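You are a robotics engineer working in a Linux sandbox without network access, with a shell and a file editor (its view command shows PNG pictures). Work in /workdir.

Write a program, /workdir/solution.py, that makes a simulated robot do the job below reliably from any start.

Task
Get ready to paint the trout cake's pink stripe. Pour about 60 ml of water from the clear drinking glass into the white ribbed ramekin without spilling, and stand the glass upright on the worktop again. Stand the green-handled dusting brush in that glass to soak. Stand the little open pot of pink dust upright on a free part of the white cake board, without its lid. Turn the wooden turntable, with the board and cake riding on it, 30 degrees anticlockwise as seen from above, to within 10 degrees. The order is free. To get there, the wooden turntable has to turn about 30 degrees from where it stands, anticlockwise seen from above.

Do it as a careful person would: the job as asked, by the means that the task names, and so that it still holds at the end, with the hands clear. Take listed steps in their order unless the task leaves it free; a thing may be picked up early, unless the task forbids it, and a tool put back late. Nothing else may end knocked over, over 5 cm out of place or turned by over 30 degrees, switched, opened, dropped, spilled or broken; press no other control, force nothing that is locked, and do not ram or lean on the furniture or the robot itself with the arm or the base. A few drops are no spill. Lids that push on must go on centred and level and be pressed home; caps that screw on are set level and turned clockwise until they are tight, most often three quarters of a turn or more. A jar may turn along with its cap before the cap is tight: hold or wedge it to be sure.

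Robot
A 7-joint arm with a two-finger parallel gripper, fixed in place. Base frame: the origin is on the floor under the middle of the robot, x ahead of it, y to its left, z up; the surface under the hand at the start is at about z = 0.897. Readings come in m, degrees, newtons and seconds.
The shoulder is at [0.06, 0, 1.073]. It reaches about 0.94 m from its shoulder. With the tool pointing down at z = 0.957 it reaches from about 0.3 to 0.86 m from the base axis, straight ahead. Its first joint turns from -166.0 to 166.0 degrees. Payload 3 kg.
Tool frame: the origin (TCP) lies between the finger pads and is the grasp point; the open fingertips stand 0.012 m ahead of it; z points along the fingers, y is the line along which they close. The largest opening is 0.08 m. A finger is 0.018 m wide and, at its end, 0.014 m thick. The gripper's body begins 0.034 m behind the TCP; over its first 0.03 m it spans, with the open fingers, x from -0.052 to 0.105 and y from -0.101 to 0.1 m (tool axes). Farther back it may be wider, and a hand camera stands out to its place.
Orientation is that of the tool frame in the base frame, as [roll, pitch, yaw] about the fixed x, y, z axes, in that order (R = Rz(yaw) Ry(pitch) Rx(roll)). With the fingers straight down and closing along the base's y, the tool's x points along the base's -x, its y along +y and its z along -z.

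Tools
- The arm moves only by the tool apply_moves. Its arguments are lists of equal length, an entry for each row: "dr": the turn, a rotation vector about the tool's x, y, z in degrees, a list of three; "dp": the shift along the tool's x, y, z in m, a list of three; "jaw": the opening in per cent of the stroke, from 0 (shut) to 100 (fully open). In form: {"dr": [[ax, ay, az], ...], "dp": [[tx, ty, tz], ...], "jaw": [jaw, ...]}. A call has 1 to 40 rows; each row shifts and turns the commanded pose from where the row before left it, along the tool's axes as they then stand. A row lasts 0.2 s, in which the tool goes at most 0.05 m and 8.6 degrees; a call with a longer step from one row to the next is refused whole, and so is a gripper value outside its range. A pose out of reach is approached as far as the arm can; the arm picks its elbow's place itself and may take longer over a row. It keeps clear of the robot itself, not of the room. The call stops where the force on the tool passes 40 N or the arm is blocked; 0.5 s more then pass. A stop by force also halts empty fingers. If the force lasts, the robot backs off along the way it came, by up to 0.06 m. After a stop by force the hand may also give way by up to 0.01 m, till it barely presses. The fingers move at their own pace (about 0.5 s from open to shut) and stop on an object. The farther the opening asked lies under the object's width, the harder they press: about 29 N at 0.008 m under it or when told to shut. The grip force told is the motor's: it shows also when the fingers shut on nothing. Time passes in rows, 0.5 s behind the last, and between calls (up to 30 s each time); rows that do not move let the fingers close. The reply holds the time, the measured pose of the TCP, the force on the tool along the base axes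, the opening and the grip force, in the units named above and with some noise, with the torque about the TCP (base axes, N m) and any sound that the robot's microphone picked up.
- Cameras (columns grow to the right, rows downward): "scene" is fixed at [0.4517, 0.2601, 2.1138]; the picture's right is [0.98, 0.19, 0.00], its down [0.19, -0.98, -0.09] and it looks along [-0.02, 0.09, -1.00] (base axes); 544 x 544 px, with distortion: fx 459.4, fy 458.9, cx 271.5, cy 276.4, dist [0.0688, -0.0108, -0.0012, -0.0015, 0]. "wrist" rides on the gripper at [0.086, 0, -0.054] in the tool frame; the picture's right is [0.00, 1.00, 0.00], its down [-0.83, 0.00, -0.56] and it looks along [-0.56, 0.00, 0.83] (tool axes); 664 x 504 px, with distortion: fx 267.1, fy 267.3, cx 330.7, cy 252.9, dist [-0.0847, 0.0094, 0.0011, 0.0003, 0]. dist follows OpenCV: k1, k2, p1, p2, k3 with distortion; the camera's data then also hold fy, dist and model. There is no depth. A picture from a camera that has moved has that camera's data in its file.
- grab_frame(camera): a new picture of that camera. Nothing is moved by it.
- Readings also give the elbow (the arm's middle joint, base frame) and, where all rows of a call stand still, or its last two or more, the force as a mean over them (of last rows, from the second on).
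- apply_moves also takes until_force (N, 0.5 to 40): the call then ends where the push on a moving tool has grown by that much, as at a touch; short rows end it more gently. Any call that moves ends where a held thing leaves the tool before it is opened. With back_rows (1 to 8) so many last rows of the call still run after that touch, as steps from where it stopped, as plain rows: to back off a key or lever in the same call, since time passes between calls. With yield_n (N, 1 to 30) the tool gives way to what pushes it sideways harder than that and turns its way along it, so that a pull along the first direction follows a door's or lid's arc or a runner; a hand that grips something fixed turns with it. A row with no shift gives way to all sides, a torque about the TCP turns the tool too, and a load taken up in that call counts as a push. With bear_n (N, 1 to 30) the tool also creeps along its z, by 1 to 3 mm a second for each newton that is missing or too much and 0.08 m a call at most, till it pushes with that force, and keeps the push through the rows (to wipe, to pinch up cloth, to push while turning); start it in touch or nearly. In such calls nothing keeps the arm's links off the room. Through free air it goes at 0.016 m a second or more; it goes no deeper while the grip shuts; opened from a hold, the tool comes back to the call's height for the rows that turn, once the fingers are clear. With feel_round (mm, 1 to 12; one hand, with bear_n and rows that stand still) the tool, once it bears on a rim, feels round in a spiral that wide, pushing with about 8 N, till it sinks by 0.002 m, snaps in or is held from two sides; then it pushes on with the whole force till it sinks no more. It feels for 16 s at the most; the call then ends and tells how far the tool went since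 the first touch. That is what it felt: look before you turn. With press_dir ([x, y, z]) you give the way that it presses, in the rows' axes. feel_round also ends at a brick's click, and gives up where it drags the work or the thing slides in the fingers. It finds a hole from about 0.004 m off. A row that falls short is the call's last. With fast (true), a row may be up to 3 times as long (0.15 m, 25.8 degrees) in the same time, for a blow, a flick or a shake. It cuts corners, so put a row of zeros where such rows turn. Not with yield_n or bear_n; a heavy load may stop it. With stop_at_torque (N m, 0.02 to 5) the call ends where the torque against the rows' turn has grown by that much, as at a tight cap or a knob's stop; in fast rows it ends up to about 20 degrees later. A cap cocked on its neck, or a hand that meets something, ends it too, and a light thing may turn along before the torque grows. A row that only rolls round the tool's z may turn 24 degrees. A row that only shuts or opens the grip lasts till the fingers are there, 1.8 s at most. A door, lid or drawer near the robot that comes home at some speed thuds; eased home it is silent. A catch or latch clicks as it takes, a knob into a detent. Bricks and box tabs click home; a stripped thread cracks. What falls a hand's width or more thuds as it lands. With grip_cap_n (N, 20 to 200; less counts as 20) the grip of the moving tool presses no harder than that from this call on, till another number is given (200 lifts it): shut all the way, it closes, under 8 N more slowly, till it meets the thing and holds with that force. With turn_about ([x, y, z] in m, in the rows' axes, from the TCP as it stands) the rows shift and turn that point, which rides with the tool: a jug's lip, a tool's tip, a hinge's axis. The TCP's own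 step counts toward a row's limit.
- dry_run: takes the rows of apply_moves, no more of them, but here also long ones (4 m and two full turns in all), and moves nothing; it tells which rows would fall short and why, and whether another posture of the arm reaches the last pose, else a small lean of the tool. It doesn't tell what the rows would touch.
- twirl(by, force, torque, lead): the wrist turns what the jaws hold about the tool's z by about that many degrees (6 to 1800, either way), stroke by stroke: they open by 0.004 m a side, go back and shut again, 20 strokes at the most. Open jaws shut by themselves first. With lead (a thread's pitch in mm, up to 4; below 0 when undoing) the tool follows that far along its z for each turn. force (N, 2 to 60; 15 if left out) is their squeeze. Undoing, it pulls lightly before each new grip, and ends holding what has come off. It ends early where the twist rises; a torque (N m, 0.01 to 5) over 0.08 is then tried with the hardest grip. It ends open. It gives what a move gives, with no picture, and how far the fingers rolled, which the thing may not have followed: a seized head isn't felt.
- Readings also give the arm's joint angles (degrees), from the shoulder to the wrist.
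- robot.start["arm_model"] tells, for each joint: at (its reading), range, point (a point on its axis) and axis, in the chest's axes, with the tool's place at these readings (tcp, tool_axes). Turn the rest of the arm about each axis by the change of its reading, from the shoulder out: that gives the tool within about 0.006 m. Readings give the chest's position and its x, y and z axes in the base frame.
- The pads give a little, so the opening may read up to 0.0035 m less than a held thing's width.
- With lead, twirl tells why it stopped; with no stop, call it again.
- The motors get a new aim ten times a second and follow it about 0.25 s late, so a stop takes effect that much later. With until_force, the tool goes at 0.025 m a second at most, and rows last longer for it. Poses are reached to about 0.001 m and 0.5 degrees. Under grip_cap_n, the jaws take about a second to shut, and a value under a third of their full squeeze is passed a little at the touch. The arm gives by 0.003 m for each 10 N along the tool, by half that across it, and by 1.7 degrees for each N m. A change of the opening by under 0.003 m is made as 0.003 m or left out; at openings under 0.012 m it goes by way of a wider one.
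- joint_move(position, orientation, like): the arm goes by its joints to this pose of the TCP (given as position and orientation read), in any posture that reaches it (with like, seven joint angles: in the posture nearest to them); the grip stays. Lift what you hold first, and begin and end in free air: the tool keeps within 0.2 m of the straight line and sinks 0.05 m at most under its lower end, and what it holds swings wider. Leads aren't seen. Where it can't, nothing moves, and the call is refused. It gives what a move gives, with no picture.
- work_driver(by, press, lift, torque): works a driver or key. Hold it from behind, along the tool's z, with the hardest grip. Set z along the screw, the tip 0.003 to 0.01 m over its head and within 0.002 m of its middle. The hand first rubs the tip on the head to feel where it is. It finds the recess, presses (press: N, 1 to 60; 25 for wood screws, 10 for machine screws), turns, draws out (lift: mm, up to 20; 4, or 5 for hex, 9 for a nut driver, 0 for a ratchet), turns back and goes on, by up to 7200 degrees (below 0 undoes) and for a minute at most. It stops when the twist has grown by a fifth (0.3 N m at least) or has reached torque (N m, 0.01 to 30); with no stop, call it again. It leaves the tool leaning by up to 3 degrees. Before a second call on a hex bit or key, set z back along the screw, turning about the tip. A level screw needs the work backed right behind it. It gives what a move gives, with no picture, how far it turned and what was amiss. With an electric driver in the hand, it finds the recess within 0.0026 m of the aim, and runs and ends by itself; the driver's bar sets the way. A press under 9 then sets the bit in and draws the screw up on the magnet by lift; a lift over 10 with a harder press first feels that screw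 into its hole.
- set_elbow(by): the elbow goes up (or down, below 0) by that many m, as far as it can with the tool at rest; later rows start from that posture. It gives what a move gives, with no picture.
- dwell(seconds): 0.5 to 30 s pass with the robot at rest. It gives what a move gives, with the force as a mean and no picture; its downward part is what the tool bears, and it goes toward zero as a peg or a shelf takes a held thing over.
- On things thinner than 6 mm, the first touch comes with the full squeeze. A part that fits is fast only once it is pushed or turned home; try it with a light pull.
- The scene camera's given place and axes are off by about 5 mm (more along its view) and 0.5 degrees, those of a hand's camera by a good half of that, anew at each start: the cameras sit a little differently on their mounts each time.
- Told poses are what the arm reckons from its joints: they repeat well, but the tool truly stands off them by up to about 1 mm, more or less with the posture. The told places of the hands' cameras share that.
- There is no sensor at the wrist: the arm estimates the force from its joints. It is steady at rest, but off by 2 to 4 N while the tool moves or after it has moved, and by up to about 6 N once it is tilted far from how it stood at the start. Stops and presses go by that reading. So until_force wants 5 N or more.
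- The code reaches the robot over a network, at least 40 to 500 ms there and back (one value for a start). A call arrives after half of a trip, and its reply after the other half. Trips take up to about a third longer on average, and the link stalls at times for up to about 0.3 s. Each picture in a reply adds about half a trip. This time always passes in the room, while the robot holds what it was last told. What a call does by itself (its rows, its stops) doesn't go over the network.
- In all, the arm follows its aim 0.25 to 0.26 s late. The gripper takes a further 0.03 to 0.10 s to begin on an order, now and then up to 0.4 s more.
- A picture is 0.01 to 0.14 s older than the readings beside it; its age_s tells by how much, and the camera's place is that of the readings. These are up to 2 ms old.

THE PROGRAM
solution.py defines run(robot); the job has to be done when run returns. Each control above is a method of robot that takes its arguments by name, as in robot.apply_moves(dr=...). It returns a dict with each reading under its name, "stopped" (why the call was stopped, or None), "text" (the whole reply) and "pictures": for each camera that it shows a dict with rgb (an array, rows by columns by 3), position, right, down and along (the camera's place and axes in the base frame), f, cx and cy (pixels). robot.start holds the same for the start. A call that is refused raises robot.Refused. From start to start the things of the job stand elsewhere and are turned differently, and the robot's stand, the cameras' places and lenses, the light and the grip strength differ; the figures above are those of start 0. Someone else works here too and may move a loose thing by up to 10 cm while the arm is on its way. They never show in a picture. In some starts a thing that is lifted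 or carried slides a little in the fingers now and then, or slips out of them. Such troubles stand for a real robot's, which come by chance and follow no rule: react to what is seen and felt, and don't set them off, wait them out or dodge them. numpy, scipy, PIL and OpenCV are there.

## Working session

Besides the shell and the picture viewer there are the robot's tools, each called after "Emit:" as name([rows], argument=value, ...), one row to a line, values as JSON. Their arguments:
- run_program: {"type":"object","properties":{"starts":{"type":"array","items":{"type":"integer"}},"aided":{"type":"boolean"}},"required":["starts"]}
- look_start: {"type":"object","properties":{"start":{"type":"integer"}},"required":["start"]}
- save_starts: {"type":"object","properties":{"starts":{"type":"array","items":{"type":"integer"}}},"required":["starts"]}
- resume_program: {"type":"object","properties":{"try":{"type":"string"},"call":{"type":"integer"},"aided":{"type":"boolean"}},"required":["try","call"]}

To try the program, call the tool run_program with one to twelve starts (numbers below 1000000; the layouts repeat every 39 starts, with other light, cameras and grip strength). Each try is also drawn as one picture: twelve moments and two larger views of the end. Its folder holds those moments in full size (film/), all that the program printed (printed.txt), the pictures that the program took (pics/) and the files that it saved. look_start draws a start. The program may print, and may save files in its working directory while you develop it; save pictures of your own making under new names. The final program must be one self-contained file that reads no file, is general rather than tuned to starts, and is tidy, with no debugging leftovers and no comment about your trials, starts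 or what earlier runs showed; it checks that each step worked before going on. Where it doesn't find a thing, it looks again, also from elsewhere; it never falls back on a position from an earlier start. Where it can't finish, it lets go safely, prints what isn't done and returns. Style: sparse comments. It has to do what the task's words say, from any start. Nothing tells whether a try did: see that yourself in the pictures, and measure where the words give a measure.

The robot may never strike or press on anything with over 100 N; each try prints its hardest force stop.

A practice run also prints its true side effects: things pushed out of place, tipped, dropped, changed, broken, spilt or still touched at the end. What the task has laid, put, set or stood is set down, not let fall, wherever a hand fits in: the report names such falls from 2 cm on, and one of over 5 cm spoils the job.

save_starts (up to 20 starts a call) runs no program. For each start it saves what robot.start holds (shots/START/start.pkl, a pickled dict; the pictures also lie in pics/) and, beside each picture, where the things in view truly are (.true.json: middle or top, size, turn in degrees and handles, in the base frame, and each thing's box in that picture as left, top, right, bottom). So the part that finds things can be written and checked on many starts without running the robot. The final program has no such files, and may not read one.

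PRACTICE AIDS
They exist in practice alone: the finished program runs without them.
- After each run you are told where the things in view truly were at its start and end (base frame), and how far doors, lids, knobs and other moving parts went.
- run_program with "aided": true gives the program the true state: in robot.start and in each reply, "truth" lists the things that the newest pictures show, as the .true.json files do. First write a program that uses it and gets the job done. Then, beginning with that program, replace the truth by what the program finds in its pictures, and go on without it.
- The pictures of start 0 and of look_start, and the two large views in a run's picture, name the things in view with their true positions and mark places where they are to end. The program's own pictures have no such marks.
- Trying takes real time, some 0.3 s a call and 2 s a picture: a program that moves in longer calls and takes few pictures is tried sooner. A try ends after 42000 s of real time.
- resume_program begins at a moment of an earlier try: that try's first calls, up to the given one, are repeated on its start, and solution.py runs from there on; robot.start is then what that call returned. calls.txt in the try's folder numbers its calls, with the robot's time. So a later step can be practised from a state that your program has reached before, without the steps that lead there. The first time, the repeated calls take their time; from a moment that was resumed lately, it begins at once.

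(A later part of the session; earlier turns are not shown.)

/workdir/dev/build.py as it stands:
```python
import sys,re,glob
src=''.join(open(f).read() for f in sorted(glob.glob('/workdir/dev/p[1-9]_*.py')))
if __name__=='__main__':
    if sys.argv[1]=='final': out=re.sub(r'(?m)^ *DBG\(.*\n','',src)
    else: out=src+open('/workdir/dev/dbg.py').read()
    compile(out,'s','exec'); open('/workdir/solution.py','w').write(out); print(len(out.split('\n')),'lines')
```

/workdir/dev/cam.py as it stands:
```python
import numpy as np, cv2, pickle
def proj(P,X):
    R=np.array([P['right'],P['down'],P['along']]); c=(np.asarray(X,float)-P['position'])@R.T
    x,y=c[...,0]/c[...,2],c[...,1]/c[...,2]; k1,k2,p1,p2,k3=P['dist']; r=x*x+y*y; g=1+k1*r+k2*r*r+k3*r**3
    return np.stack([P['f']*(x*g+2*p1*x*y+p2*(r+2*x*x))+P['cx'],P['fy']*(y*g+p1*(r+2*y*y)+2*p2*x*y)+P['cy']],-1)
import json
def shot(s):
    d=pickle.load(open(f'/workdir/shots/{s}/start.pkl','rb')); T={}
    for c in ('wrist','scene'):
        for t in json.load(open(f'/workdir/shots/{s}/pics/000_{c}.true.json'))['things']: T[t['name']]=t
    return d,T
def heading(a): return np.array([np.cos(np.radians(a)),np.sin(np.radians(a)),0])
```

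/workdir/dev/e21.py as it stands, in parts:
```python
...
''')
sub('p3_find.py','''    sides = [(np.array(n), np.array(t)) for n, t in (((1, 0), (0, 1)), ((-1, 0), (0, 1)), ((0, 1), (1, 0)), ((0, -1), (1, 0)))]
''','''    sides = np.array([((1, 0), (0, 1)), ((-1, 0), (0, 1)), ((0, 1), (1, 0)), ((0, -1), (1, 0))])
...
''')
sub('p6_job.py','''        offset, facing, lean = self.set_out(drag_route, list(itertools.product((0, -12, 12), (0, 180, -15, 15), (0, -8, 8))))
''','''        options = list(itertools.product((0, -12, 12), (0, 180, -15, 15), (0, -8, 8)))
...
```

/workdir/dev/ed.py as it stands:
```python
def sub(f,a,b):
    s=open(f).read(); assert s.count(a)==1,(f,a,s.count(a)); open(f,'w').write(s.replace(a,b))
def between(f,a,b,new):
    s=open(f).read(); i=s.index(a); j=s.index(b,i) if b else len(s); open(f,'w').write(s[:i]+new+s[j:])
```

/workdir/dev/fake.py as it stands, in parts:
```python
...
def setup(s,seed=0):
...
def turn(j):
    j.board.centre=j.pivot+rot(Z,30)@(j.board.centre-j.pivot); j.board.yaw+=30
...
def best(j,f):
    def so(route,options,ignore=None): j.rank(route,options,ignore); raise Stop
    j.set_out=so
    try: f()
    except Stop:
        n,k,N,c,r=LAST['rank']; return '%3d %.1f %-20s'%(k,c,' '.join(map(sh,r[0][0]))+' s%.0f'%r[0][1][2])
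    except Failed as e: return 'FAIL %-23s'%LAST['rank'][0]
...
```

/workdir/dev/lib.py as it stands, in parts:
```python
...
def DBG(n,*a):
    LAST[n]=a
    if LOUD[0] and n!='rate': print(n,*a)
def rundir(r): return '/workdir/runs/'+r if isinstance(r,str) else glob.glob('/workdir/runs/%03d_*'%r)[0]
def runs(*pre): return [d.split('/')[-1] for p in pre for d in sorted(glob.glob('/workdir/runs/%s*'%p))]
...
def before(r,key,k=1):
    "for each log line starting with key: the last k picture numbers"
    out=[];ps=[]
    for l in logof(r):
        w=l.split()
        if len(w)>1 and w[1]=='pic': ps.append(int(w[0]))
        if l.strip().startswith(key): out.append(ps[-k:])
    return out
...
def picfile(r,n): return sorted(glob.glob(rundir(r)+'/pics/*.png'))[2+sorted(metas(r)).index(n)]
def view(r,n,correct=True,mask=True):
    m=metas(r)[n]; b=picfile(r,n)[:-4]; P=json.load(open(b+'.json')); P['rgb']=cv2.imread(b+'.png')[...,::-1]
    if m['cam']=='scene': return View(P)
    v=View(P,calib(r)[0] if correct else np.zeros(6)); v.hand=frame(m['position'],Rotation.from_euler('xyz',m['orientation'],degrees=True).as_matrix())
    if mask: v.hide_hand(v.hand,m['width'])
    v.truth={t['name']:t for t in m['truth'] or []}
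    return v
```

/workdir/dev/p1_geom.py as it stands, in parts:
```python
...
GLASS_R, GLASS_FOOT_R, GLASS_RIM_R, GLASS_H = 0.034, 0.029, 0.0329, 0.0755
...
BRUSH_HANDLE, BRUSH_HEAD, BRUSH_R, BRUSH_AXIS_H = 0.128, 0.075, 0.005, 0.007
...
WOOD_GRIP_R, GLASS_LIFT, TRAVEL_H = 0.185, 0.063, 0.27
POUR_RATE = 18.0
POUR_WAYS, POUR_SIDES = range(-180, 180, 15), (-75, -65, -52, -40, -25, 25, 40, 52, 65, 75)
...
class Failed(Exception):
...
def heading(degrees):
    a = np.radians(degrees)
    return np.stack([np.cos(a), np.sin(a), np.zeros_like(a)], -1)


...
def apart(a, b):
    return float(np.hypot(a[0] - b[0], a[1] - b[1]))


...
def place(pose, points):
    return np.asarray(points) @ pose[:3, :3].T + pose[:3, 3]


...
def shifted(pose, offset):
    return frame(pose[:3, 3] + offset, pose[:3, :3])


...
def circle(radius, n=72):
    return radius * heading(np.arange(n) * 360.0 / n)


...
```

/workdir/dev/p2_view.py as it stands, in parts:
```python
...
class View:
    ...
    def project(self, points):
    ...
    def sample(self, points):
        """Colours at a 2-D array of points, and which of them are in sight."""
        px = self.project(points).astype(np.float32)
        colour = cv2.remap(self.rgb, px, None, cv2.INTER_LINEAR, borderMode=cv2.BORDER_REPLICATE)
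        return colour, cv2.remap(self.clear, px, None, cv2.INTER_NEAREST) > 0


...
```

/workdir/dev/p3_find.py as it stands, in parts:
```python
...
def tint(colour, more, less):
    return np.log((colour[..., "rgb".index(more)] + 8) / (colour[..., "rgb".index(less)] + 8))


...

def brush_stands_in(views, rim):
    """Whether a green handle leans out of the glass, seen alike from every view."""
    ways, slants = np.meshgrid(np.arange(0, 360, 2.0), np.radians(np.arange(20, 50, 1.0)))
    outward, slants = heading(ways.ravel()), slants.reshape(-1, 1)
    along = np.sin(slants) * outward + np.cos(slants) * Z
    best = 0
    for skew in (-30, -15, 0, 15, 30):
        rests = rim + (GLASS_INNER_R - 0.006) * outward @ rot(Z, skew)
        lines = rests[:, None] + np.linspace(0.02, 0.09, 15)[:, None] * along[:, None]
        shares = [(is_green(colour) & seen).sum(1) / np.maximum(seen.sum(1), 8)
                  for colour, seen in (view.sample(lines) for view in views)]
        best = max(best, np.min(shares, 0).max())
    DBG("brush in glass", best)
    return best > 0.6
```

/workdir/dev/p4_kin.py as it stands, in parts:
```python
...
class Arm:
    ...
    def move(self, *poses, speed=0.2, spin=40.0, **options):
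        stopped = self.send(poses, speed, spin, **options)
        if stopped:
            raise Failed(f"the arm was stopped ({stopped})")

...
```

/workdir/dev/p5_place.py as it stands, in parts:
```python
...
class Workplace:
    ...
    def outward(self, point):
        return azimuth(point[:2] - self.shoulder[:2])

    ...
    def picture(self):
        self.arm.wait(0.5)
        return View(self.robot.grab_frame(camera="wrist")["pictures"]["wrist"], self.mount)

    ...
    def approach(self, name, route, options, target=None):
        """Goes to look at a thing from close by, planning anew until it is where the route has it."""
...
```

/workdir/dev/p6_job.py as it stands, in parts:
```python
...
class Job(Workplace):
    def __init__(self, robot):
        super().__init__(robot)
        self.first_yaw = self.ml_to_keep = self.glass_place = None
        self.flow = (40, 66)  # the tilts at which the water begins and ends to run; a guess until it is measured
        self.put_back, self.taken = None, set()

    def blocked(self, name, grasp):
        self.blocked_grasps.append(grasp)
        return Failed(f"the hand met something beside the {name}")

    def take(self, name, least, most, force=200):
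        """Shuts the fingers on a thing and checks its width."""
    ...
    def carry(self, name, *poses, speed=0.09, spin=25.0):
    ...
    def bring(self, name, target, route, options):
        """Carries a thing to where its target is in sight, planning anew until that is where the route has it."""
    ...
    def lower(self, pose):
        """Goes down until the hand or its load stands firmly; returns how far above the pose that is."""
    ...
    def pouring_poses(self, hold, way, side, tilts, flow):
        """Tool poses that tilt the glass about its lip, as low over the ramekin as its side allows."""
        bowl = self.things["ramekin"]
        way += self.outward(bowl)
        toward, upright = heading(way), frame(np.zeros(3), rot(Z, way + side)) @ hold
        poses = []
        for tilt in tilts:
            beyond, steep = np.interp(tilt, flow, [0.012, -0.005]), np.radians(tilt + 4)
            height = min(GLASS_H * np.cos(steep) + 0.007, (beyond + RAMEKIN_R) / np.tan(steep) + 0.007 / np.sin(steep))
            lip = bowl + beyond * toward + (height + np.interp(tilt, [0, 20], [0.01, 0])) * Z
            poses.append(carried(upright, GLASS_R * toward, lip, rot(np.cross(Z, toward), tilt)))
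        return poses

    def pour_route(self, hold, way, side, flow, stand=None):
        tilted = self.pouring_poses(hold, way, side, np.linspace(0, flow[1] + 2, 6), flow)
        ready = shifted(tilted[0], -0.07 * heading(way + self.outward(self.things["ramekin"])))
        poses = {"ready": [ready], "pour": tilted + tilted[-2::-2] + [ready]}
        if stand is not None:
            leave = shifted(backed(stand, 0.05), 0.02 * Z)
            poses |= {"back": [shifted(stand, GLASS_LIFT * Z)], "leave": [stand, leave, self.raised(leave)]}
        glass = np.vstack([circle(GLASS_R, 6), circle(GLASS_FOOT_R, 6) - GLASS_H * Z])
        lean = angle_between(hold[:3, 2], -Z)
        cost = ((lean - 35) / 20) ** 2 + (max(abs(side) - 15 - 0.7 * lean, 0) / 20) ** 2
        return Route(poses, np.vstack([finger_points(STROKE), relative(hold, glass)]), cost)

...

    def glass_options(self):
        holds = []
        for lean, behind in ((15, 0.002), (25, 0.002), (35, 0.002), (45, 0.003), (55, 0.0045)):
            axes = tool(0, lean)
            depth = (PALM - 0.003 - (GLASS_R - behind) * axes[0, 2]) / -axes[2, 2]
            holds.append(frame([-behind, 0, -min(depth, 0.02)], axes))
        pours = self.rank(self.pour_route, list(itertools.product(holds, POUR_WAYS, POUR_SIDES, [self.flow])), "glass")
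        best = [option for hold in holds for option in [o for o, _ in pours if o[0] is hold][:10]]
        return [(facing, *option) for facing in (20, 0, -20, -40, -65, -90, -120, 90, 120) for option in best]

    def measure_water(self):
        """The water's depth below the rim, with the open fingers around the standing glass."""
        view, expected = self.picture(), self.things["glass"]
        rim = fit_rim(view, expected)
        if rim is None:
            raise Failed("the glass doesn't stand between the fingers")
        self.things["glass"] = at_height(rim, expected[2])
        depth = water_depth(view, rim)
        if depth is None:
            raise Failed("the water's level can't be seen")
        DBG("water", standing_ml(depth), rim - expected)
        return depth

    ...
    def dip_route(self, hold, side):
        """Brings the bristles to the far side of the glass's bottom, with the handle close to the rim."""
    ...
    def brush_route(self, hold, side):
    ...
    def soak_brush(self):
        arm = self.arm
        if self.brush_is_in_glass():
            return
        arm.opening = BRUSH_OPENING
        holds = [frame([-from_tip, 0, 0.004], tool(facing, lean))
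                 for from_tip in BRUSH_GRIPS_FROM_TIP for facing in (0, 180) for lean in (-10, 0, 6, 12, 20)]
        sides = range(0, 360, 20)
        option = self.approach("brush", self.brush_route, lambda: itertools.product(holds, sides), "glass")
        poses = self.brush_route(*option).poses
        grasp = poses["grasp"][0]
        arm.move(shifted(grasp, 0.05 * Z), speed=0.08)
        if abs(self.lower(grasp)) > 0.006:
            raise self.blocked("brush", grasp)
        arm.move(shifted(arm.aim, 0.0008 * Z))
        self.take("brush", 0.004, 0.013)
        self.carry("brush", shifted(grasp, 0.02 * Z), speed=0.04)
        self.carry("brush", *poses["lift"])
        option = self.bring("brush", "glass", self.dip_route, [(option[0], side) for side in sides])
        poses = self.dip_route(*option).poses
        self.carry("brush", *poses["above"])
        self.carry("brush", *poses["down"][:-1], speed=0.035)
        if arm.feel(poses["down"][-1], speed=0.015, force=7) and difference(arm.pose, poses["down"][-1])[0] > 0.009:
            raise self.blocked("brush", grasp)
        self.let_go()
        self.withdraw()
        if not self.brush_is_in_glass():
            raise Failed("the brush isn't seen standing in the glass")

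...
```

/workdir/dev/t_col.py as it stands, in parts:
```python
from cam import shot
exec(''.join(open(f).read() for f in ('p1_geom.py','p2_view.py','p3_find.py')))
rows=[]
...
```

View /tmp/a.png

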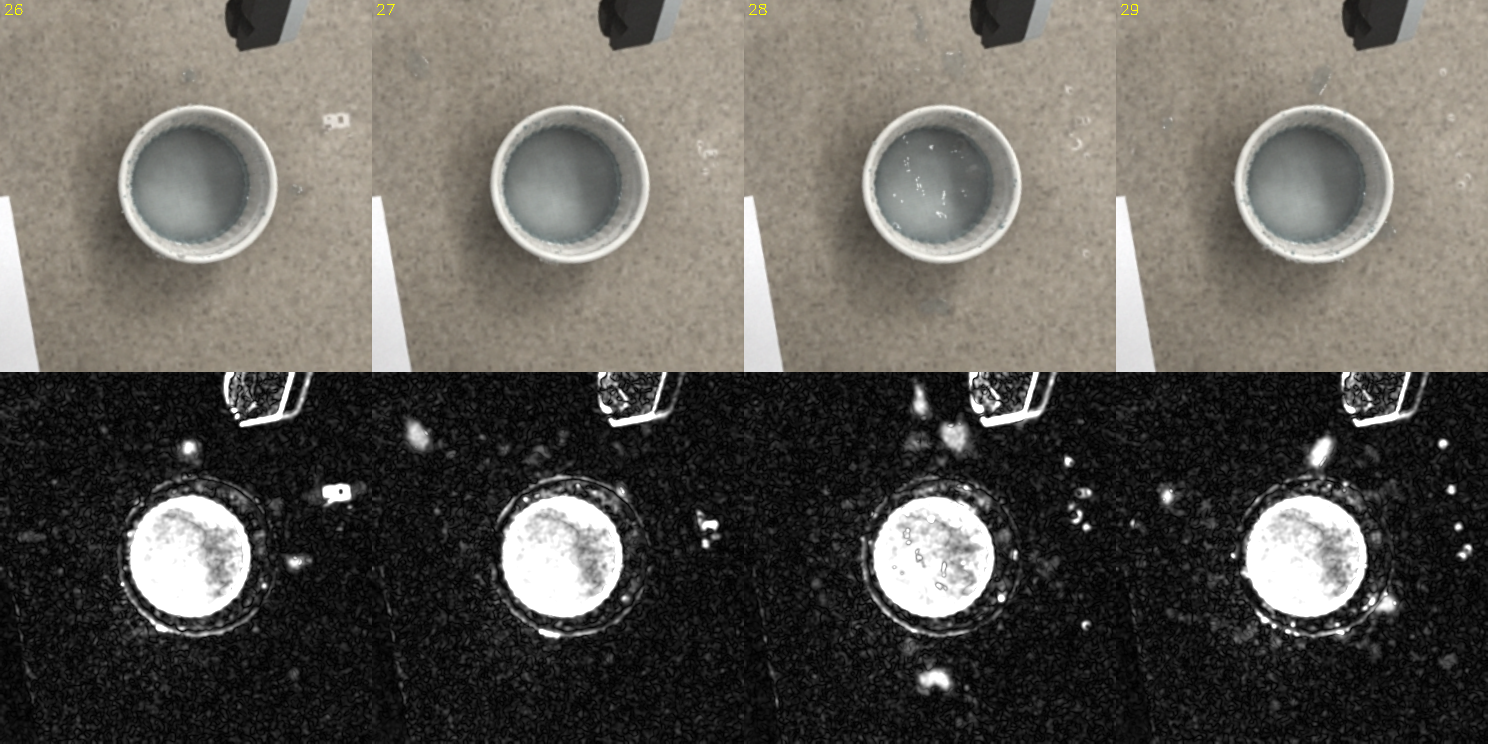

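```bash
cd /workdir/dev && cat > e22.py <<'EOF'
from ed import *
sub('p6_job.py','np.interp(tilt, flow, [0.012, -0.005])','np.interp(tilt, flow, [0.003, -0.012])')
sub('p1_geom.py','POUR_RATE = 18.0','POUR_RATE = 15.0')
sub('p3_find.py','''def brush_stands_in(views, rim):''','''def neck_distance(view, tip):
    """How far behind the held brush's tip its green handle seems to begin, given the pose that the tip should have."""
    back = BRUSH_HEAD + np.arange(-0.025, 0.025, 0.0005)
    colour, _ = view.sample(place(tip, [[(-b, y, 0) for b in back] for y in np.linspace(-0.0025, 0.0025, 5)]))
    green = np.clip(tint(colour, "g", "r") - 0.09, -0.15, 0.15).mean(0)
    DBG("neck", back[np.argmin(np.cumsum(green))], green[:30].mean(), green[-30:].mean())
    return back[np.argmin(np.cumsum(green))]


def brush_stands_in(views, rim):''')
between('p6_job.py','''        option = self.approach("brush", self.brush_route''','''        self.carry("brush", *poses["down"][:-1]''','''        hold, side = self.approach("brush", self.brush_route, lambda: itertools.product(holds, sides), "glass")
        poses = self.brush_route(hold, side).poses
        grasp = poses["grasp"][0]
        arm.move(shifted(grasp, 0.05 * Z), speed=0.08)
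        if abs(self.lower(grasp)) > 0.006:
            raise self.blocked("brush", grasp)
        arm.move(shifted(arm.aim, 0.0008 * Z))
        self.take("brush", 0.004, 0.013)
        neck = neck_distance(self.picture(), arm.pose @ np.linalg.inv(hold))
        self.carry("brush", shifted(grasp, 0.02 * Z), speed=0.04)
        self.carry("brush", *poses["lift"])
        option = self.bring("brush", "glass", self.dip_route, list(itertools.product([hold], sides)))
        poses = self.dip_route(*option).poses
        self.carry("brush", *poses["above"])
        if abs(neck_distance(self.picture(), arm.pose @ np.linalg.inv(hold)) - neck) > 0.004:
            raise Failed("the brush has slid in the fingers")
''')
EOF
python3 e22.py && cat fake.py | head -50 && nproc && timeout 560 python3 fake.py 2>&1 | cut -c1-200 | tail -45
```

```text
import lib,sys
from lib import *
import os
if not os.path.exists('maps.pkl'):
    V=[view(13,n) for n in (27,30)]; b=Board(np.array([0.4831,0.5526,0.9499]),3.97); b.map_cake(V); b.map_clutter(V); pickle.dump((b.to_cake,b.to_clutter),open('maps.pkl','wb'))
MAPS=pickle.load(open('maps.pkl','rb'))
class R0:
    class Refused(Exception): pass
def setup(s,seed=0):
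    d,T=shot(s); r=R0(); r.start=d; j=Job(r); j.z=z=T['ramekin']['foot_top_z'][0]
    j.pivot=at_height(T['wooden turntable']['pivot'],z+WOOD_TOP)
    j.board=Board(at_height(T['cake board']['centre'],z+BOARD_TOP),T['cake board']['yaw']-180); j.board.to_cake,j.board.to_clutter=MAPS
    w=T['dusting brush']['yaw']+90
    j.things=dict(glass=at_height(T['water glass']['centre'],z+GLASS_H),ramekin=at_height(T['ramekin']['centre'],z+RAMEKIN_H),pot=at_height(T['pink dust pot']['centre'],z+DUST_H),
      brush=np.append(at_height(T['dusting brush']['centre']+0.028*heading(w),z+BRUSH_AXIS_H),w))
    j.missing=set(); j.see_board=lambda:None; j.locate=lambda n:None
    return j
def turn(j):
    j.board.centre=j.pivot+rot(Z,30)@(j.board.centre-j.pivot); j.board.yaw+=30
def sh(a):
    if isinstance(a,np.ndarray) and a.shape==(4,4): return 'LB'[int(a[0,0]<0)]+'%.0f'%np.degrees(np.arcsin(a[2,0]))
    if isinstance(a,tuple) and isinstance(a[0],np.ndarray): return 'r%.0f'%(a[1]*1000)
    if isinstance(a,tuple): return ''
    return str(a)
class Stop(Exception): pass
def best(j,f):
    def so(route,options,ignore=None): j.rank(route,options,ignore); raise Stop
    j.set_out=so
    try: f()
    except Stop:
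        n,k,N,c,r=LAST['rank']; return '%3d %.1f %-20s'%(k,c,' '.join(map(sh,r[0][0]))+' s%.0f'%r[0][1][2])
    except Failed as e: return 'FAIL %-23s'%LAST['rank'][0]
if __name__=='__main__':
    for s in (map(int,sys.argv[1:]) if sys.argv[1:] else range(39)):
        t=time.time(); j=setup(s); o=[best(j,lambda:j.drag_rim(30))[:17]]; turn(j)
        o+=[best(j,f) for f in (j.pour_water,j.move_pot,j.soak_brush)]
        print('%2d'%s,'|'.join(o),'%.0fs'%(time.time()-t),flush=True)
2
 0  12 1.8 0 15 0 s0|326 2.2 -120 L35 -75 -25  s6|190 3.4 20 180 r41 90 0.125 s0|350 3.1 L20 240 s29          19s
 1  11 1.8 0 15 0 s-|226 2.4 -120 L35 -75 -25  s7|232 2.5 20 -90 r41 15 0.125 s49| 42 2.7 L12 260 s32          18s
 2  11 1.9 0 15 0 s-|123 2.8 -90 L45 -75 40  s9  | 21 4.4 35 0 r61 -90 0.19 s0| 81 1.6 L12 280 s-3          9s
 3  11 1.8 0 15 0 s0|298 2.2 -120 L35 -75 -25  s4| 63 2.9 20 0 r41 0 0.125 s-0| 74 1.5 L12 280 s-3          13s
 4  11 1.8 0 15 0 s0|197 2.4 -120 L35 -75 25  s6 |207 2.8 20 180 r41 90 0.125 s0| 71 1.8 L12 280 s17          21s
 5  11 1.8 0 15 0 s0|277 2.3 -90 L35 -75 25  s7  |120 2.8 5 -30 r41 -90 0.125 s-0| 74 1.5 L12 280 s-3          14s
 6  11 1.8 0 15 0 s-| 25 4.0 -90 L55 -75 52  s3  | 59 3.0 20 -30 r41 15 0.125 s25|117 1.4 L12 260 s-2          9s
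 7  11 1.8 0 15 0 s-| 44 3.4 -90 L55 -75 40  s2  | 21 4.0 35 -30 r61 -90 0.19 s-1|150 1.4 L12 260 s-2          9s
 8  11 1.9 0 15 0 s-|103 2.7 -90 L45 -75 40  s4  |123 3.0 20 -60 r41 90 0.125 s-0|275 1.5 L12 260 s-3          13s
 9  11 1.8 0 15 0 s-|293 2.2 -120 L35 -75 -25  s4| 65 3.2 20 -30 r41 -30 0.125 s-0| 75 1.5 L12 280 s-3          13s
10  11 1.8 0 15 0 s0| 24 4.0 -90 L55 -75 52  s6  |192 2.9 5 -30 r41 -30 0.125 s0|218 1.4 L12 260 s-3          13s
11  11 1.8 0 15 0 s-|322 2.2 -120 L35 -75 -25  s5| 77 3.1 20 -30 r41 0 0.125 s-0| 80 1.6 L12 280 s18          16s
12  11 1.9 0 15 0 s0|119 2.8 -90 L45 -75 40  s10 |149 2.5 5 -60 r41 -135 0.125 s-0| 82 1.7 L12 280 s18          15s
13  11 1.8 0 15 0 s-| 90 2.9 -90 L45 -75 40  s8  |209 2.6 20 90 r41 90 0.125 s-0| 72 1.5 L12 280 s-3          15s
14  11 1.8 0 15 0 s-|291 2.2 -120 L35 -75 -25  s7|200 2.7 5 -60 r41 -135 0.125 s-0| 52 2.2 L12 260 s16          19s
15  11 1.8 0 15 0 s-| 81 3.2 -90 L45 -75 40  s7  | 18 4.9 35 0 r41 0 0.125 s-0|207 1.5 L12 260 s-3          10s
16  11 1.8 0 15 0 s-|239 2.3 -90 L35 -75 25  s7  | 55 3.1 20 0 r41 0 0.125 s-0| 70 1.5 L12 280 s-3          12s
17  11 1.9 0 15 0 s-|255 2.3 -90 L35 -75 25  s8  |232 2.1 5 -135 r41 -135 0.125 s1|259 1.8 L20 260 s15          22s
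18  11 1.8 0 15 0 s0|119 2.8 -90 L45 -75 40  s9  |160 2.7 5 -60 r41 -90 0.125 s-0| 72 1.6 L12 280 s-3          15s
19  12 1.8 0 15 0 s0|174 2.7 -90 L45 -75 25  s9  |116 2.8 20 -30 r41 0 0.125 s-0| 73 1.6 L12 280 s-3          13s
20  11 1.9 0 15 0 s0|286 2.2 -120 L35 -75 -25  s4|205 2.6 20 90 r41 90 0.125 s-1| 73 1.5 L12 280 s-3          19s
21  11 1.9 0 15 0 s0|317 2.2 -120 L35 -75 -25  s5| 54 3.0 20 0 r41 0 0.125 s-0| 82 1.7 L12 280 s17          15s
22  11 1.9 0 15 0 s0|262 2.4 -120 L35 -75 25  s7 | 65 2.6 20 -60 r41 90 0.125 s-0| 75 2.1 L12 280 s17          15s
23  11 1.9 0 15 0 s-|261 2.3 -90 L35 -75 25  s7  |214 2.5 20 90 r41 90 0.125 s-2| 82 1.5 L12 280 s-3          20s
24  11 1.9 0 15 0 s0|116 2.8 -90 L45 -75 40  s8  |180 2.8 5 -30 r41 -30 0.125 s0| 74 1.5 L12 280 s-3          16s
25  11 2.2 0 15 0 s-|342 2.2 -120 L35 -75 -25  s6| 75 2.9 20 -60 r41 90 0.125 s-0| 83 1.9 L12 260 s-3          15s
26  11 1.8 0 15 0 s0|307 2.3 -120 L35 -90 25  s6 |223 2.5 5 -60 r41 -135 0.125 s0|229 2.6 L20 260 s14          19s
27  11 1.8 0 15 0 s0|  4 6.1 -65 L55 -75 52  s-26|151 2.5 5 -30 r41 -30 0.125 s-0|150 1.4 L12 240 s-2          13s
28  11 1.8 0 15 0 s0|272 2.2 -90 L35 -75 25  s6  | 21 3.8 35 -30 r61 -90 0.19 s-1| 75 1.5 L12 280 s-2          12s
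29  11 1.9 0 15 0 s-|160 2.5 -90 L35 -75 25  s5  | 46 3.1 20 0 r41 0 0.125 s-0|285 1.5 L12 260 s-3          13s
30  11 1.8 0 15 0 s-|262 2.2 -90 L35 -75 25  s5  | 58 2.9 20 -30 r41 0 0.125 s-0| 78 1.5 L12 280 s-2          14s
31  11 1.9 0 15 0 s-|113 2.7 -90 L45 -75 40  s5  |119 2.8 5 -30 r41 -30 0.125 s-0|196 1.4 L12 260 s-3          13s
32  11 1.8 0 15 0 s0| 56 3.4 -65 L45 -75 40  s3  | 25 4.4 20 0 r41 0 0.125 s0 |206 1.4 L12 240 s-3          10s
33  11 1.9 0 15 0 s-|288 2.4 -120 L35 -75 25  s6 | 46 3.3 20 0 r41 0 0.125 s0 | 78 1.7 L12 260 s-3          12s
34  11 1.9 0 15 0 s0|289 2.2 -120 L35 -75 -25  s7|129 2.3 5 -30 r41 -135 0.125 s-0| 73 2.2 L12 280 s17          16s
35  11 1.8 0 15 0 s0|295 2.3 -120 L35 -75 25  s6 | 55 2.9 20 -30 r41 0 0.125 s-25| 79 1.8 L12 280 s-4          13s
36  11 1.8 0 15 0 s0|338 2.1 -120 L35 -75 -25  s5| 66 2.8 20 -60 r41 90 0.125 s-0|247 1.8 L12 280 s17          16s
```

```bash
cd /workdir/dev && ls ../shots | tr '\n' ' '; cat > t_27.py <<'EOF'
from fake import *
import lib
src0=build.src
for name,src in (('new',src0),('old',src0.replace('[0.003, -0.012]','[0.012, -0.005]'))):
    g={'DBG':DBG}; exec(compile(src,'S','exec'),g); Job.pouring_poses=g['Job'].pouring_poses
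    for s in map(int,sys.argv[1:]):
        o=[]
        for flow in ((40,66),(40.7,61.3),(46,68)):
            j=setup(s); turn(j); j.flow=flow; o.append(best(j,j.pour_water))
        print(name,s,'%.3f'%apart(j.things['ramekin'],j.shoulder),'|'.join(o),flush=True)
EOF
python3 t_27.py 27 10 6 37 38
```

```text
0 1 10 11 12 13 14 15 16 17 18 19 2 20 21 22 23 24 25 26 27 28 29 3 30 31 32 33 34 35 36 37 38 39 4 5 6 7 8 9 new 27 0.913   4 6.1 -65 L55 -75 52  s-26| 20 5.0 -65 L55 -75 52  s-26|FAIL pour_route             
new 10 0.888  24 4.0 -90 L55 -75 52  s6  | 61 3.8 -90 L55 -75 52  s-21| 24 4.2 -90 L55 -75 52  s6  
new 6 0.890  25 4.0 -90 L55 -75 52  s3  | 60 3.8 -90 L55 -75 52  s-24| 16 4.2 -90 L55 -75 52  s3  
new 37 0.615 326 2.1 -120 L35 -75 -25  s4|331 2.1 -120 L35 -75 -25  s4|339 2.1 -120 L35 -75 -25  s4
new 38 0.470 191 2.6 -120 L35 -75 -25  s7|193 2.6 -120 L35 -75 -25  s7|194 2.6 -120 L35 -75 -25  s7
old 27 0.913  15 6.3 -65 L55 -90 65  s-53| 20 5.4 -65 L55 -90 65  s-53|FAIL pour_route             
old 10 0.888  60 4.2 -90 L55 -90 52  s-21| 63 3.8 -90 L55 -75 52  s-21| 21 4.3 -90 L55 -90 52  s-21
old 6 0.890  51 4.2 -90 L55 -90 52  s-24| 57 3.8 -90 L55 -75 52  s-24| 12 4.4 -90 L55 -75 52  s-24
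old 37 0.615 324 2.2 -120 L35 -75 -25  s4|324 2.3 -90 L35 -75 25  s7  |326 2.2 -120 L35 -75 -25  s4
old 38 0.470 189 2.7 -120 L35 -75 -25  s7|189 2.9 -120 L35 -75 -25  s-17|189 2.6 -120 L35 -75 -25  s7
```

```bash
cd /workdir/dev && cat > t_27.py <<'EOF'
from fake import *
import lib
src0=build.src
for name,src in (('l65',src0.replace('(55, 0.0045))','(55, 0.0045), (65, 0.0055))')),):
    i=src.index('    def glass_options'); k=src.index('    def measure_water')
    import textwrap; exec(textwrap.dedent(src[i:k]),lib.__dict__); Job.glass_options=lib.glass_options
    for s in map(int,sys.argv[1:]):
      for far in (0,0.02):
        o=[]
        for flow in ((40,66),(40.7,61.3),(46,68),(52,75)):
            j=setup(s); turn(j); j.flow=flow; j.things['ramekin']+=far*heading(j.outward(j.things['ramekin'])); o.append(best(j,j.pour_water))
        print(name,s,'%.3f'%apart(j.things['ramekin'],j.shoulder),'|'.join(o),flush=True)
EOF
python3 t_27.py 27 10; grep -h "rank glass_route\|rank pour_route" ../runs/020_start30057/log.txt ../runs/014_start27/log.txt | cut -c1-140; grep -h "slide\|  rim \|  depth " ../runs/020_start30057/log.txt
```

```text
l65 27 0.913  11 5.3 -40 L65 -75 52  s5  | 30 5.0 -65 L55 -75 52  s-26|  7 5.4 -40 L65 -75 52  s5  |  3 6.2 -40 L65 -75 52  s5  
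l65 27 0.933 FAIL pour_route             |  3 7.3 -65 L65 -75 52  s-53|FAIL pour_route             |FAIL pour_route             
l65 10 0.888  53 4.0 -90 L55 -75 52  s6  | 92 3.8 -90 L55 -75 52  s-21| 49 4.2 -90 L55 -75 52  s6  | 32 5.1 -90 L65 -75 40  s5  
l65 10 0.908  21 4.8 -65 L55 -75 52  s-14| 42 4.4 -90 L55 -75 52  s-21| 21 5.2 -65 L55 -75 52  s-14| 12 6.1 -90 L65 -75 52  s5  
    rank pour_route 15 1200 3.4961 (((<lean45> -90 52 (40 66)) [  47   62  -30   47  -12   47 -120]))
    rank glass_route 75 135 3.8120 (((-65 <lean55> -75 40 (40 66)) [ 65  18 -24  92 -51  71 -80]))
    rank pour_route 14 240 3.5581 (((<lean55> -75 52 (40.4849 61.0117) <lean55>) [ 58  28 -26  98 -54  53 -72]))
    rank pour_route 3 1200 5.9526 (((<lean55> -90 65 (40 66)) [ -49   66  -34   45  -10   29 -128]))
    rank glass_route 15 27 6.4456 (((-65 <lean55> -90 65 (40 66)) [-13  32 -53  85 -32  64 -91]))
    rank pour_route 3 240 5.2885 (((<lean55> -75 65 (39.9754 60.5337) <lean55>) [-24  42 -48  91 -32  47 -84]))
    rim [0.6998 0.3089 0.9775] 0.8124
    depth 0.0228 0.6206
    slide [ 0.0008 -0.0003 -0.0018] [ 0.3728 -0.118 ] 1.3461
    rim [0.6994 0.3083 0.978 ] 0.8037
    depth 0.0438 0.5389
```

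```bash
cd /workdir/dev && python3 - <<'EOF'
from ed import *
sub('p6_job.py','(55, 0.0045))','(55, 0.0045), (65, 0.0055))')
sub('p6_job.py','self.flow = (40, 66)','self.flow = (40, 63)')
EOF
python3 build.py dbg && sed -i 's/cost = ((lean - 35) \/ 20) \*\* 2/cost = ((lean - 70) \/ 8) ** 2/' ../solution.py && grep -n "cost = ((lean" ../solution.py
```

```text
1465 lines
1227:        cost = ((lean - 70) / 8) ** 2 + (max(abs(side) - 15 - 0.7 * lean, 0) / 20) ** 2
```

Emit:
run_program(starts=[27,10], aided=true)

```text
start 27: the program ran to its end; ended at 249 s after 149 calls; force stops 0; side effects: none; picture: runs/030_start27/film.png
truly, at the start (base frame, m): water glass middle [0.309, -0.7, 0.943], turned 91.0 degrees; ramekin middle [0.341, -0.869, 0.928], turned -168.0 degrees; dusting brush middle [0.218, -0.473, 0.912], turned -38.0 degrees; pink dust pot middle [0.001, -0.745, 0.92], turned -35.0 degrees; cake board middle [0.582, -0.433, 0.947], turned 74.0 degrees; wooden turntable middle [0.56, -0.386, 0.932], turned to -0.0 degrees (shut 0.0, open 360.0); pink pot lid middle [0.087, -0.738, 0.908], turned 49.0 degrees
truly, at the end (base frame, m): water glass middle [0.312, -0.701, 0.943], turned 95.0 degrees; ramekin middle [0.341, -0.869, 0.928], turned -168.0 degrees; dusting brush middle [0.349, -0.705, 0.999], turned 72.0 degrees; pink dust pot middle [0.498, -0.617, 0.968], turned 5.0 degrees; cake board middle [0.602, -0.416, 0.947], turned 104.0 degrees; wooden turntable middle [0.56, -0.386, 0.932], turned to 29.5 degrees (shut 0.0, open 360.0); green pot lid middle [0.485, -0.514, 0.956], turned 100.0 degrees; green dust pot middle [0.528, -0.555, 0.968], turned 20.0 degrees; blue dust pot middle [0.548, -0.647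, 0.968], turned 46.0 degrees; blue pot lid middle [0.583, -0.605, 0.956], turned 99.0 degrees; flat brush middle [0.131, -0.71, 0.909], turned -127.0 degrees; trout cake middle [0.59, -0.415, 0.993], turned 104.0 degrees; pink pot lid middle [0.087, -0.738, 0.908], turned 49.0 degrees
truly, parts that move: wooden turntable turns from 0 (shut) to 360 (open) degrees: -0 at the start, -0 to 29.7 on the way, 29.5 at the end
The board is seen turned by 29 degrees
Done: turn the turntable
The glass went from 109 to 48 ml
Done: pour the water
Done: stand the pink dust on the board
Done: stand the brush in the glass
[] ['109.3', '48.19']

start 10: the program ran to its end; ended at 611 s after 428 calls; force stops 0; side effects: none; picture: runs/030_start10/film.png
truly, at the start (base frame, m): water glass middle [0.639, 0.081, 0.943], turned -51.0 degrees; ramekin middle [0.935, 0.152, 0.928], turned 3.0 degrees; dusting brush middle [0.505, 0.128, 0.912], turned 43.0 degrees; pink dust pot middle [0.772, -0.133, 0.92], turned 155.0 degrees; cake board middle [0.522, 0.493, 0.947], turned 155.0 degrees; wooden turntable middle [0.473, 0.479, 0.932], turned to -0.0 degrees (shut 0.0, open 360.0); trout cake middle [0.515, 0.484, 0.993], turned 155.0 degrees; green pot lid middle [0.526, 0.341, 0.956], turned 151.0 degrees
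truly, at the end (base frame, m): water glass middle [0.638, 0.077, 0.943], turned -50.0 degrees; ramekin middle [0.935, 0.152, 0.928], turned 3.0 degrees; dusting brush middle [0.64, 0.114, 1.0], turned -179.0 degrees; pink dust pot middle [0.692, 0.382, 0.968], turned -163.0 degrees; cake board middle [0.509, 0.516, 0.947], turned -175.0 degrees; wooden turntable middle [0.473, 0.479, 0.932], turned to 29.7 degrees (shut 0.0, open 360.0); black pot lid middle [0.024, 0.679, 0.937], turned 118.0 degrees; black dust pot middle [0.024, 0.679, 0.924], turned 118.0 degrees; yellow pot lid middle [-0.008, 0.719, 0.937], turned 127.0 degrees; yellow dust pot middle [-0.008, 0.719, 0.924], turned 127.0 degrees; pot tray middle [-0.005, 0.756, 0.912], turned 130.0 degrees; teal pot lid middle [-0.074, 0.797, 0.937], turned 145.0 degrees; teal dust pot middle [-0.074, 0.797, 0.924], turned 145.0 degrees
truly, parts that move: wooden turntable turns from 0 (shut) to 360 (open) degrees: -0 at the start, -0 to 30.1 on the way, 29.7 at the end
The board is seen turned by 30 degrees
Done: turn the turntable
The glass went from 110 to 56 ml
Done: pour the water
Done: stand the pink dust on the board
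Trouble: the brush isn't seen standing in the glass
Trouble: the brush is not to be seen
Trouble: the brush is not to be seen
Trouble: the brush is not to be seen
Trouble: the brush is not to be seen
Trouble: the brush is not to be seen
Not done: stand the brush in the glass (the brush is not to be seen)
["a b c soak_brush the brush isn't seen standing in the glass", 'a b c soak_brush the brush is not to be seen', 'a b c soak_brush the brush is not to be seen', 'a b c soak_brush the brush is not to be seen', 'a b c soak_brush the brush is not to be seen', 'a b c soak_brush the brush is not to be seen'] ['109.9', '56.08']
```

```bash
cd /workdir/dev && grep -h "brush in glass\|neck\|  glass \[\|slide\|  rim \|  depth \|rank glass_route\|rank pour_route" ../runs/030_start10/log.txt | cut -c1-130| head -36; grep -h "brush in glass\|neck\|slide\|  rim \|  depth \|rank glass_route" ../runs/030_start27/log.txt | cut -c1-130; grep -h -B1 "brush in glass" ../runs/01[789]*/log.txt ../runs/02*/log.txt | grep -v "^--" | awk '{printf "%s ", $NF; if ($1=="brush") printf "| "}'; python3 - <<'EOF'
from lib import *
r='030_start10'
ns=before(r,'trouble',2)[0]; print(ns)
cv2.imwrite('/tmp/a.png',np.hstack([cv2.imread(picfile(r,n)) for n in ns]))
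EOF
```

```text
    glass [0.3792 0.1361 0.9798] 0.2316
    glass [0.6372 0.0835 0.9798] 0.5816
    glass [0.3687 0.0841 0.9798] 0.4229
    rank pour_route 19 1440 2.4664 (((<lean65> -75 40 (40 63)) [ 19  48   4  67 -83  44 -79]))
    rank glass_route 16 171 7.9357 (((-65 <lean55> -75 40 (40 63)) [ 58 -22  -4 135 -54  88 -63]))
    glass [0.2661 0.1119 0.9798] 0.2374
    glass [0.3114 0.0182 0.9798] 0.3639
    glass [0.6371 0.0834 0.9798] 0.5327
    glass [0.3686 0.0839 0.9798] 0.4127
    rank pour_route 21 1440 2.4483 (((<lean65> -75 40 (40 63)) [ 19  48   5  68 -84  44 -78]))
    rank glass_route 20 189 7.9301 (((-65 <lean55> -75 40 (40 63)) [ 58 -22  -4 135 -54  88 -63]))
    glass [0.2667 0.1117 0.9798] 0.2468
    glass [0.2828 0.1198 0.9798] 0.3651
    glass [0.6372 0.0835 0.9798] 0.5342
    glass [0.3782 0.0121 0.9798] 0.9052
    rank pour_route 21 1440 2.4482 (((<lean65> -75 40 (40 63)) [ 19  48   5  68 -84  44 -78]))
    rank glass_route 57 189 3.0945 (((-120 <lean65> -75 40 (40 63)) [ 24   7   8 102 -35 127 -35]))
    glass [0.4678 0.1027 0.9798] 0.1891
    glass [ 0.3088 -0.0431  0.9798] 0.3677
    glass [0.6371 0.0834 0.9798] 0.5125
    glass [0.6376 0.0799 0.9798] 0.5276
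    rank pour_route 21 1440 2.4464 (((<lean65> -75 40 (40 63)) [ 19  48   5  68 -84  44 -78]))
    rank glass_route 81 189 2.8607 (((-90 <lean65> -75 40 (40 63)) [ 31  19   5  89 -58 106 -60]))
    glass [0.638  0.0802 0.9798] 0.9173
    rim [0.6382 0.0789 0.978 ] 0.7670
    depth 0.0232 0.5317
    rank pour_route 7 240 2.7674 (((<lean65> -75 40 (40.9535 61.4392) <lean65>) [ 24  21   2 106 -60  89 -49]))
    slide [-0.0002 -0.0003 -0.0024] [ 0.5718 -0.1887] 1.2001
    rim [0.6375 0.0753 0.978 ] 0.7048
    depth 0.0426 0.4958
    glass [0.6385 0.0759 0.9798] 0.9201
    glass [0.6364 0.0764 0.9798] 0.4698
    neck 0.0725 -0.1465 0.1500
    glass [0.6369 0.0765 0.9798] 0.8406
    neck 0.0730 -0.1497 0.1320
    glass [0.6374 0.0758 0.9798] 0.3047
    rank glass_route 16 45 3.2932 (((-40 <lean65> -75 52 (40 63)) [-62   5   5 111 -80  48 -76]))
    rim [ 0.3077 -0.7     0.9808] 0.9141
    depth 0.0234 0.5664
    slide [ 0.0016 -0.0001 -0.0086] [ 1.6866 -1.2783] 1.2581
    rim [ 0.3108 -0.7011  0.981 ] 0.8211
    depth 0.0456 0.4854
    neck 0.0740 -0.1482 0.1500
    neck 0.0740 -0.1500 0.1471
    brush in glass 1.0000
0.5573 1.0000 | 0.8850 1.0000 | 0.8627 1.0000 | 0.7967 1.0000 | 0.8465 1.0000 | 0.7287 1.0000 | 0.7359 1.0000 | 0.7918 1.0000 | 0.8921 1.0000 | 0.8718 0 | 0.8180 1.0000 | 0.8324 1.0000 | 0.8603 1.0000 | 0.5072 1.0000 | 0.5302 1.0000 | 0.8209 1.0000 | 0.7630 1.0000 | 0.8757 1.0000 | 0.8830 1.0000 | 0.9185 0 | 0.8408 1.0000 | 0.7459 1.0000 | 0.6954 1.0000 | 0.6947 1.0000 | 0.9232 0.2000 | 0.8422 1.0000 | 0.8953 1.0000 | 0.8386 1.0000 | 0.7931 1.0000 | 0.8218 1.0000 | 0.5253 1.0000 | 0.8846 1.0000 | 0.9422 0 | 0.9448 0 | 0.8917 1.0000 | 0.8051 1.0000 | 0.8729 1.0000 | 0.8325 1.0000 | [200, 203]
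```

View /tmp/a.png

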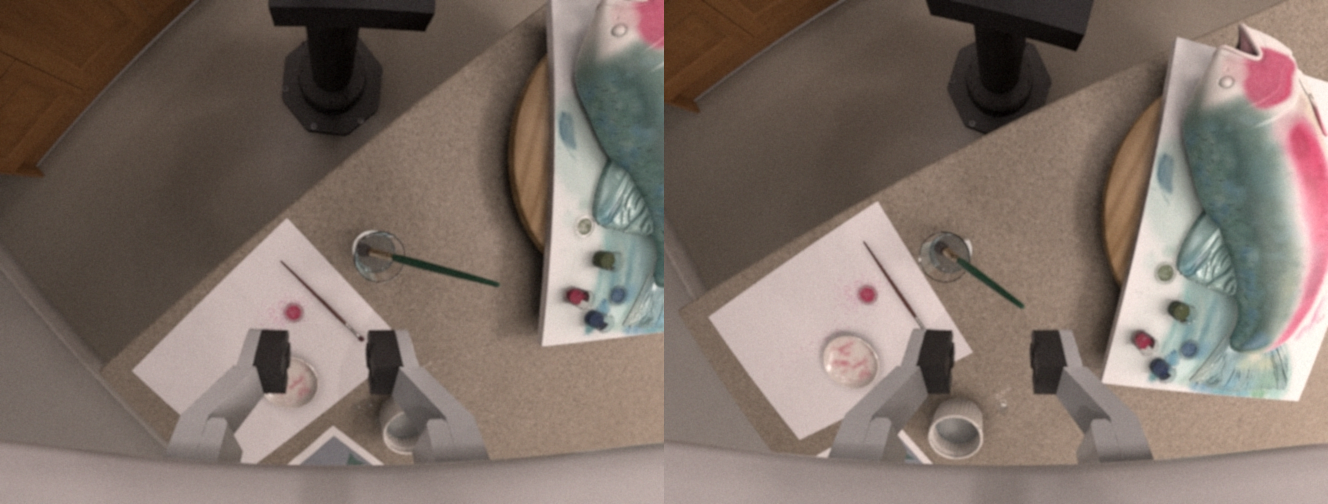

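```bash
cd /workdir/dev && python3 build.py final && cat > t_blur.py <<'EOF'
from lib import *
def blur_of(rgb):
    g=np.array(rgb,np.float32).mean(-1)
    def grad(s):
        b=cv2.GaussianBlur(g,(0,0),s); return np.hypot(*np.gradient(b))
    a,b=grad(1.0),grad(2.5)
    m=(b>np.percentile(b,99))&(a>=ndimage.maximum_filter(a,3)*0.97)
    R=np.median(a[m]/b[m])
    return np.sqrt(max((2.5**2-R*R)/(R*R-1),0))
if __name__=='__main__':
    o=[]
    for s in range(40):
        d,T=shot(s); o.append((round(blur_of(d['pictures']['wrist']['rgb']),2),s))
    print(sorted(o))
    o=set()
    for r in runs('016','017','019','020'):
        f=sorted(glob.glob(rundir(r)+'/pics/*wrist.png'))[0]; o.add((round(blur_of(cv2.imread(f)),2),r[9:]))
    print(sorted(o))
    r='030_start10'; N=before(r,'glass [',2)
    ims=[]
    for k,p in ((2,[0.3687,0.0841,0.9798]),(10,[0.3782,0.0121,0.9798])):
        row=[]
        for n in N[k]:
            v=view(r,n); im=cv2.imread(picfile(r,n))
            for q in v.project(np.array(p)+circle(GLASS_RIM_R,16)): cv2.circle(im,tuple(map(int,q)),1,(0,255,255),-1)
            row.append(im)
        ims.append(np.hstack(row))
    cv2.imwrite('/tmp/a.png',np.vstack(ims))
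EOF
python3 t_blur.py
```

```text
1393 lines
[(0.47, 34), (0.59, 35), (0.6, 1), (0.6, 26), (0.6, 39), (0.61, 33), (0.62, 8), (0.65, 25), (0.66, 18), (0.69, 5), (0.72, 12), (0.72, 22), (0.73, 13), (0.76, 29), (0.79, 16), (0.79, 30), (0.8, 4), (0.81, 6), (0.82, 0), (0.83, 7), (0.83, 19), (0.85, 15), (0.85, 20), (0.87, 32), (0.88, 21), (0.9, 36), (0.93, 17), (0.93, 23), (0.94, 14), (0.96, 2), (0.96, 9), (0.96, 27), (0.98, 11), (1.0, 3), (1.05, 31), (1.06, 37), (1.08, 28), (1.09, 24), (1.13, 38), (1.18, 10)]
[(0.55, '12017'), (0.58, '7575'), (0.64, '30057'), (0.7, '26831'), (0.7, '9797'), (0.71, '33000'), (0.72, '25503'), (0.73, '22182'), (0.73, '26130'), (0.75, '20847'), (0.75, '32029'), (0.76, '20180'), (0.76, '34046'), (0.77, '15038'), (0.77, '35024'), (0.79, '13021'), (0.8, '3101'), (0.81, '19513'), (0.82, '14060'), (0.82, '21515'), (0.82, '24839'), (0.85, '4222'), (0.85, '5333'), (0.86, '1013'), (0.88, '6464'), (0.91, '22846'), (0.94, '24174'), (0.98, '10808'), (0.98, '8686'), (1.05, '31003'), (1.06, '11016'), (1.12, '23510'), (1.19, '2047')]
```

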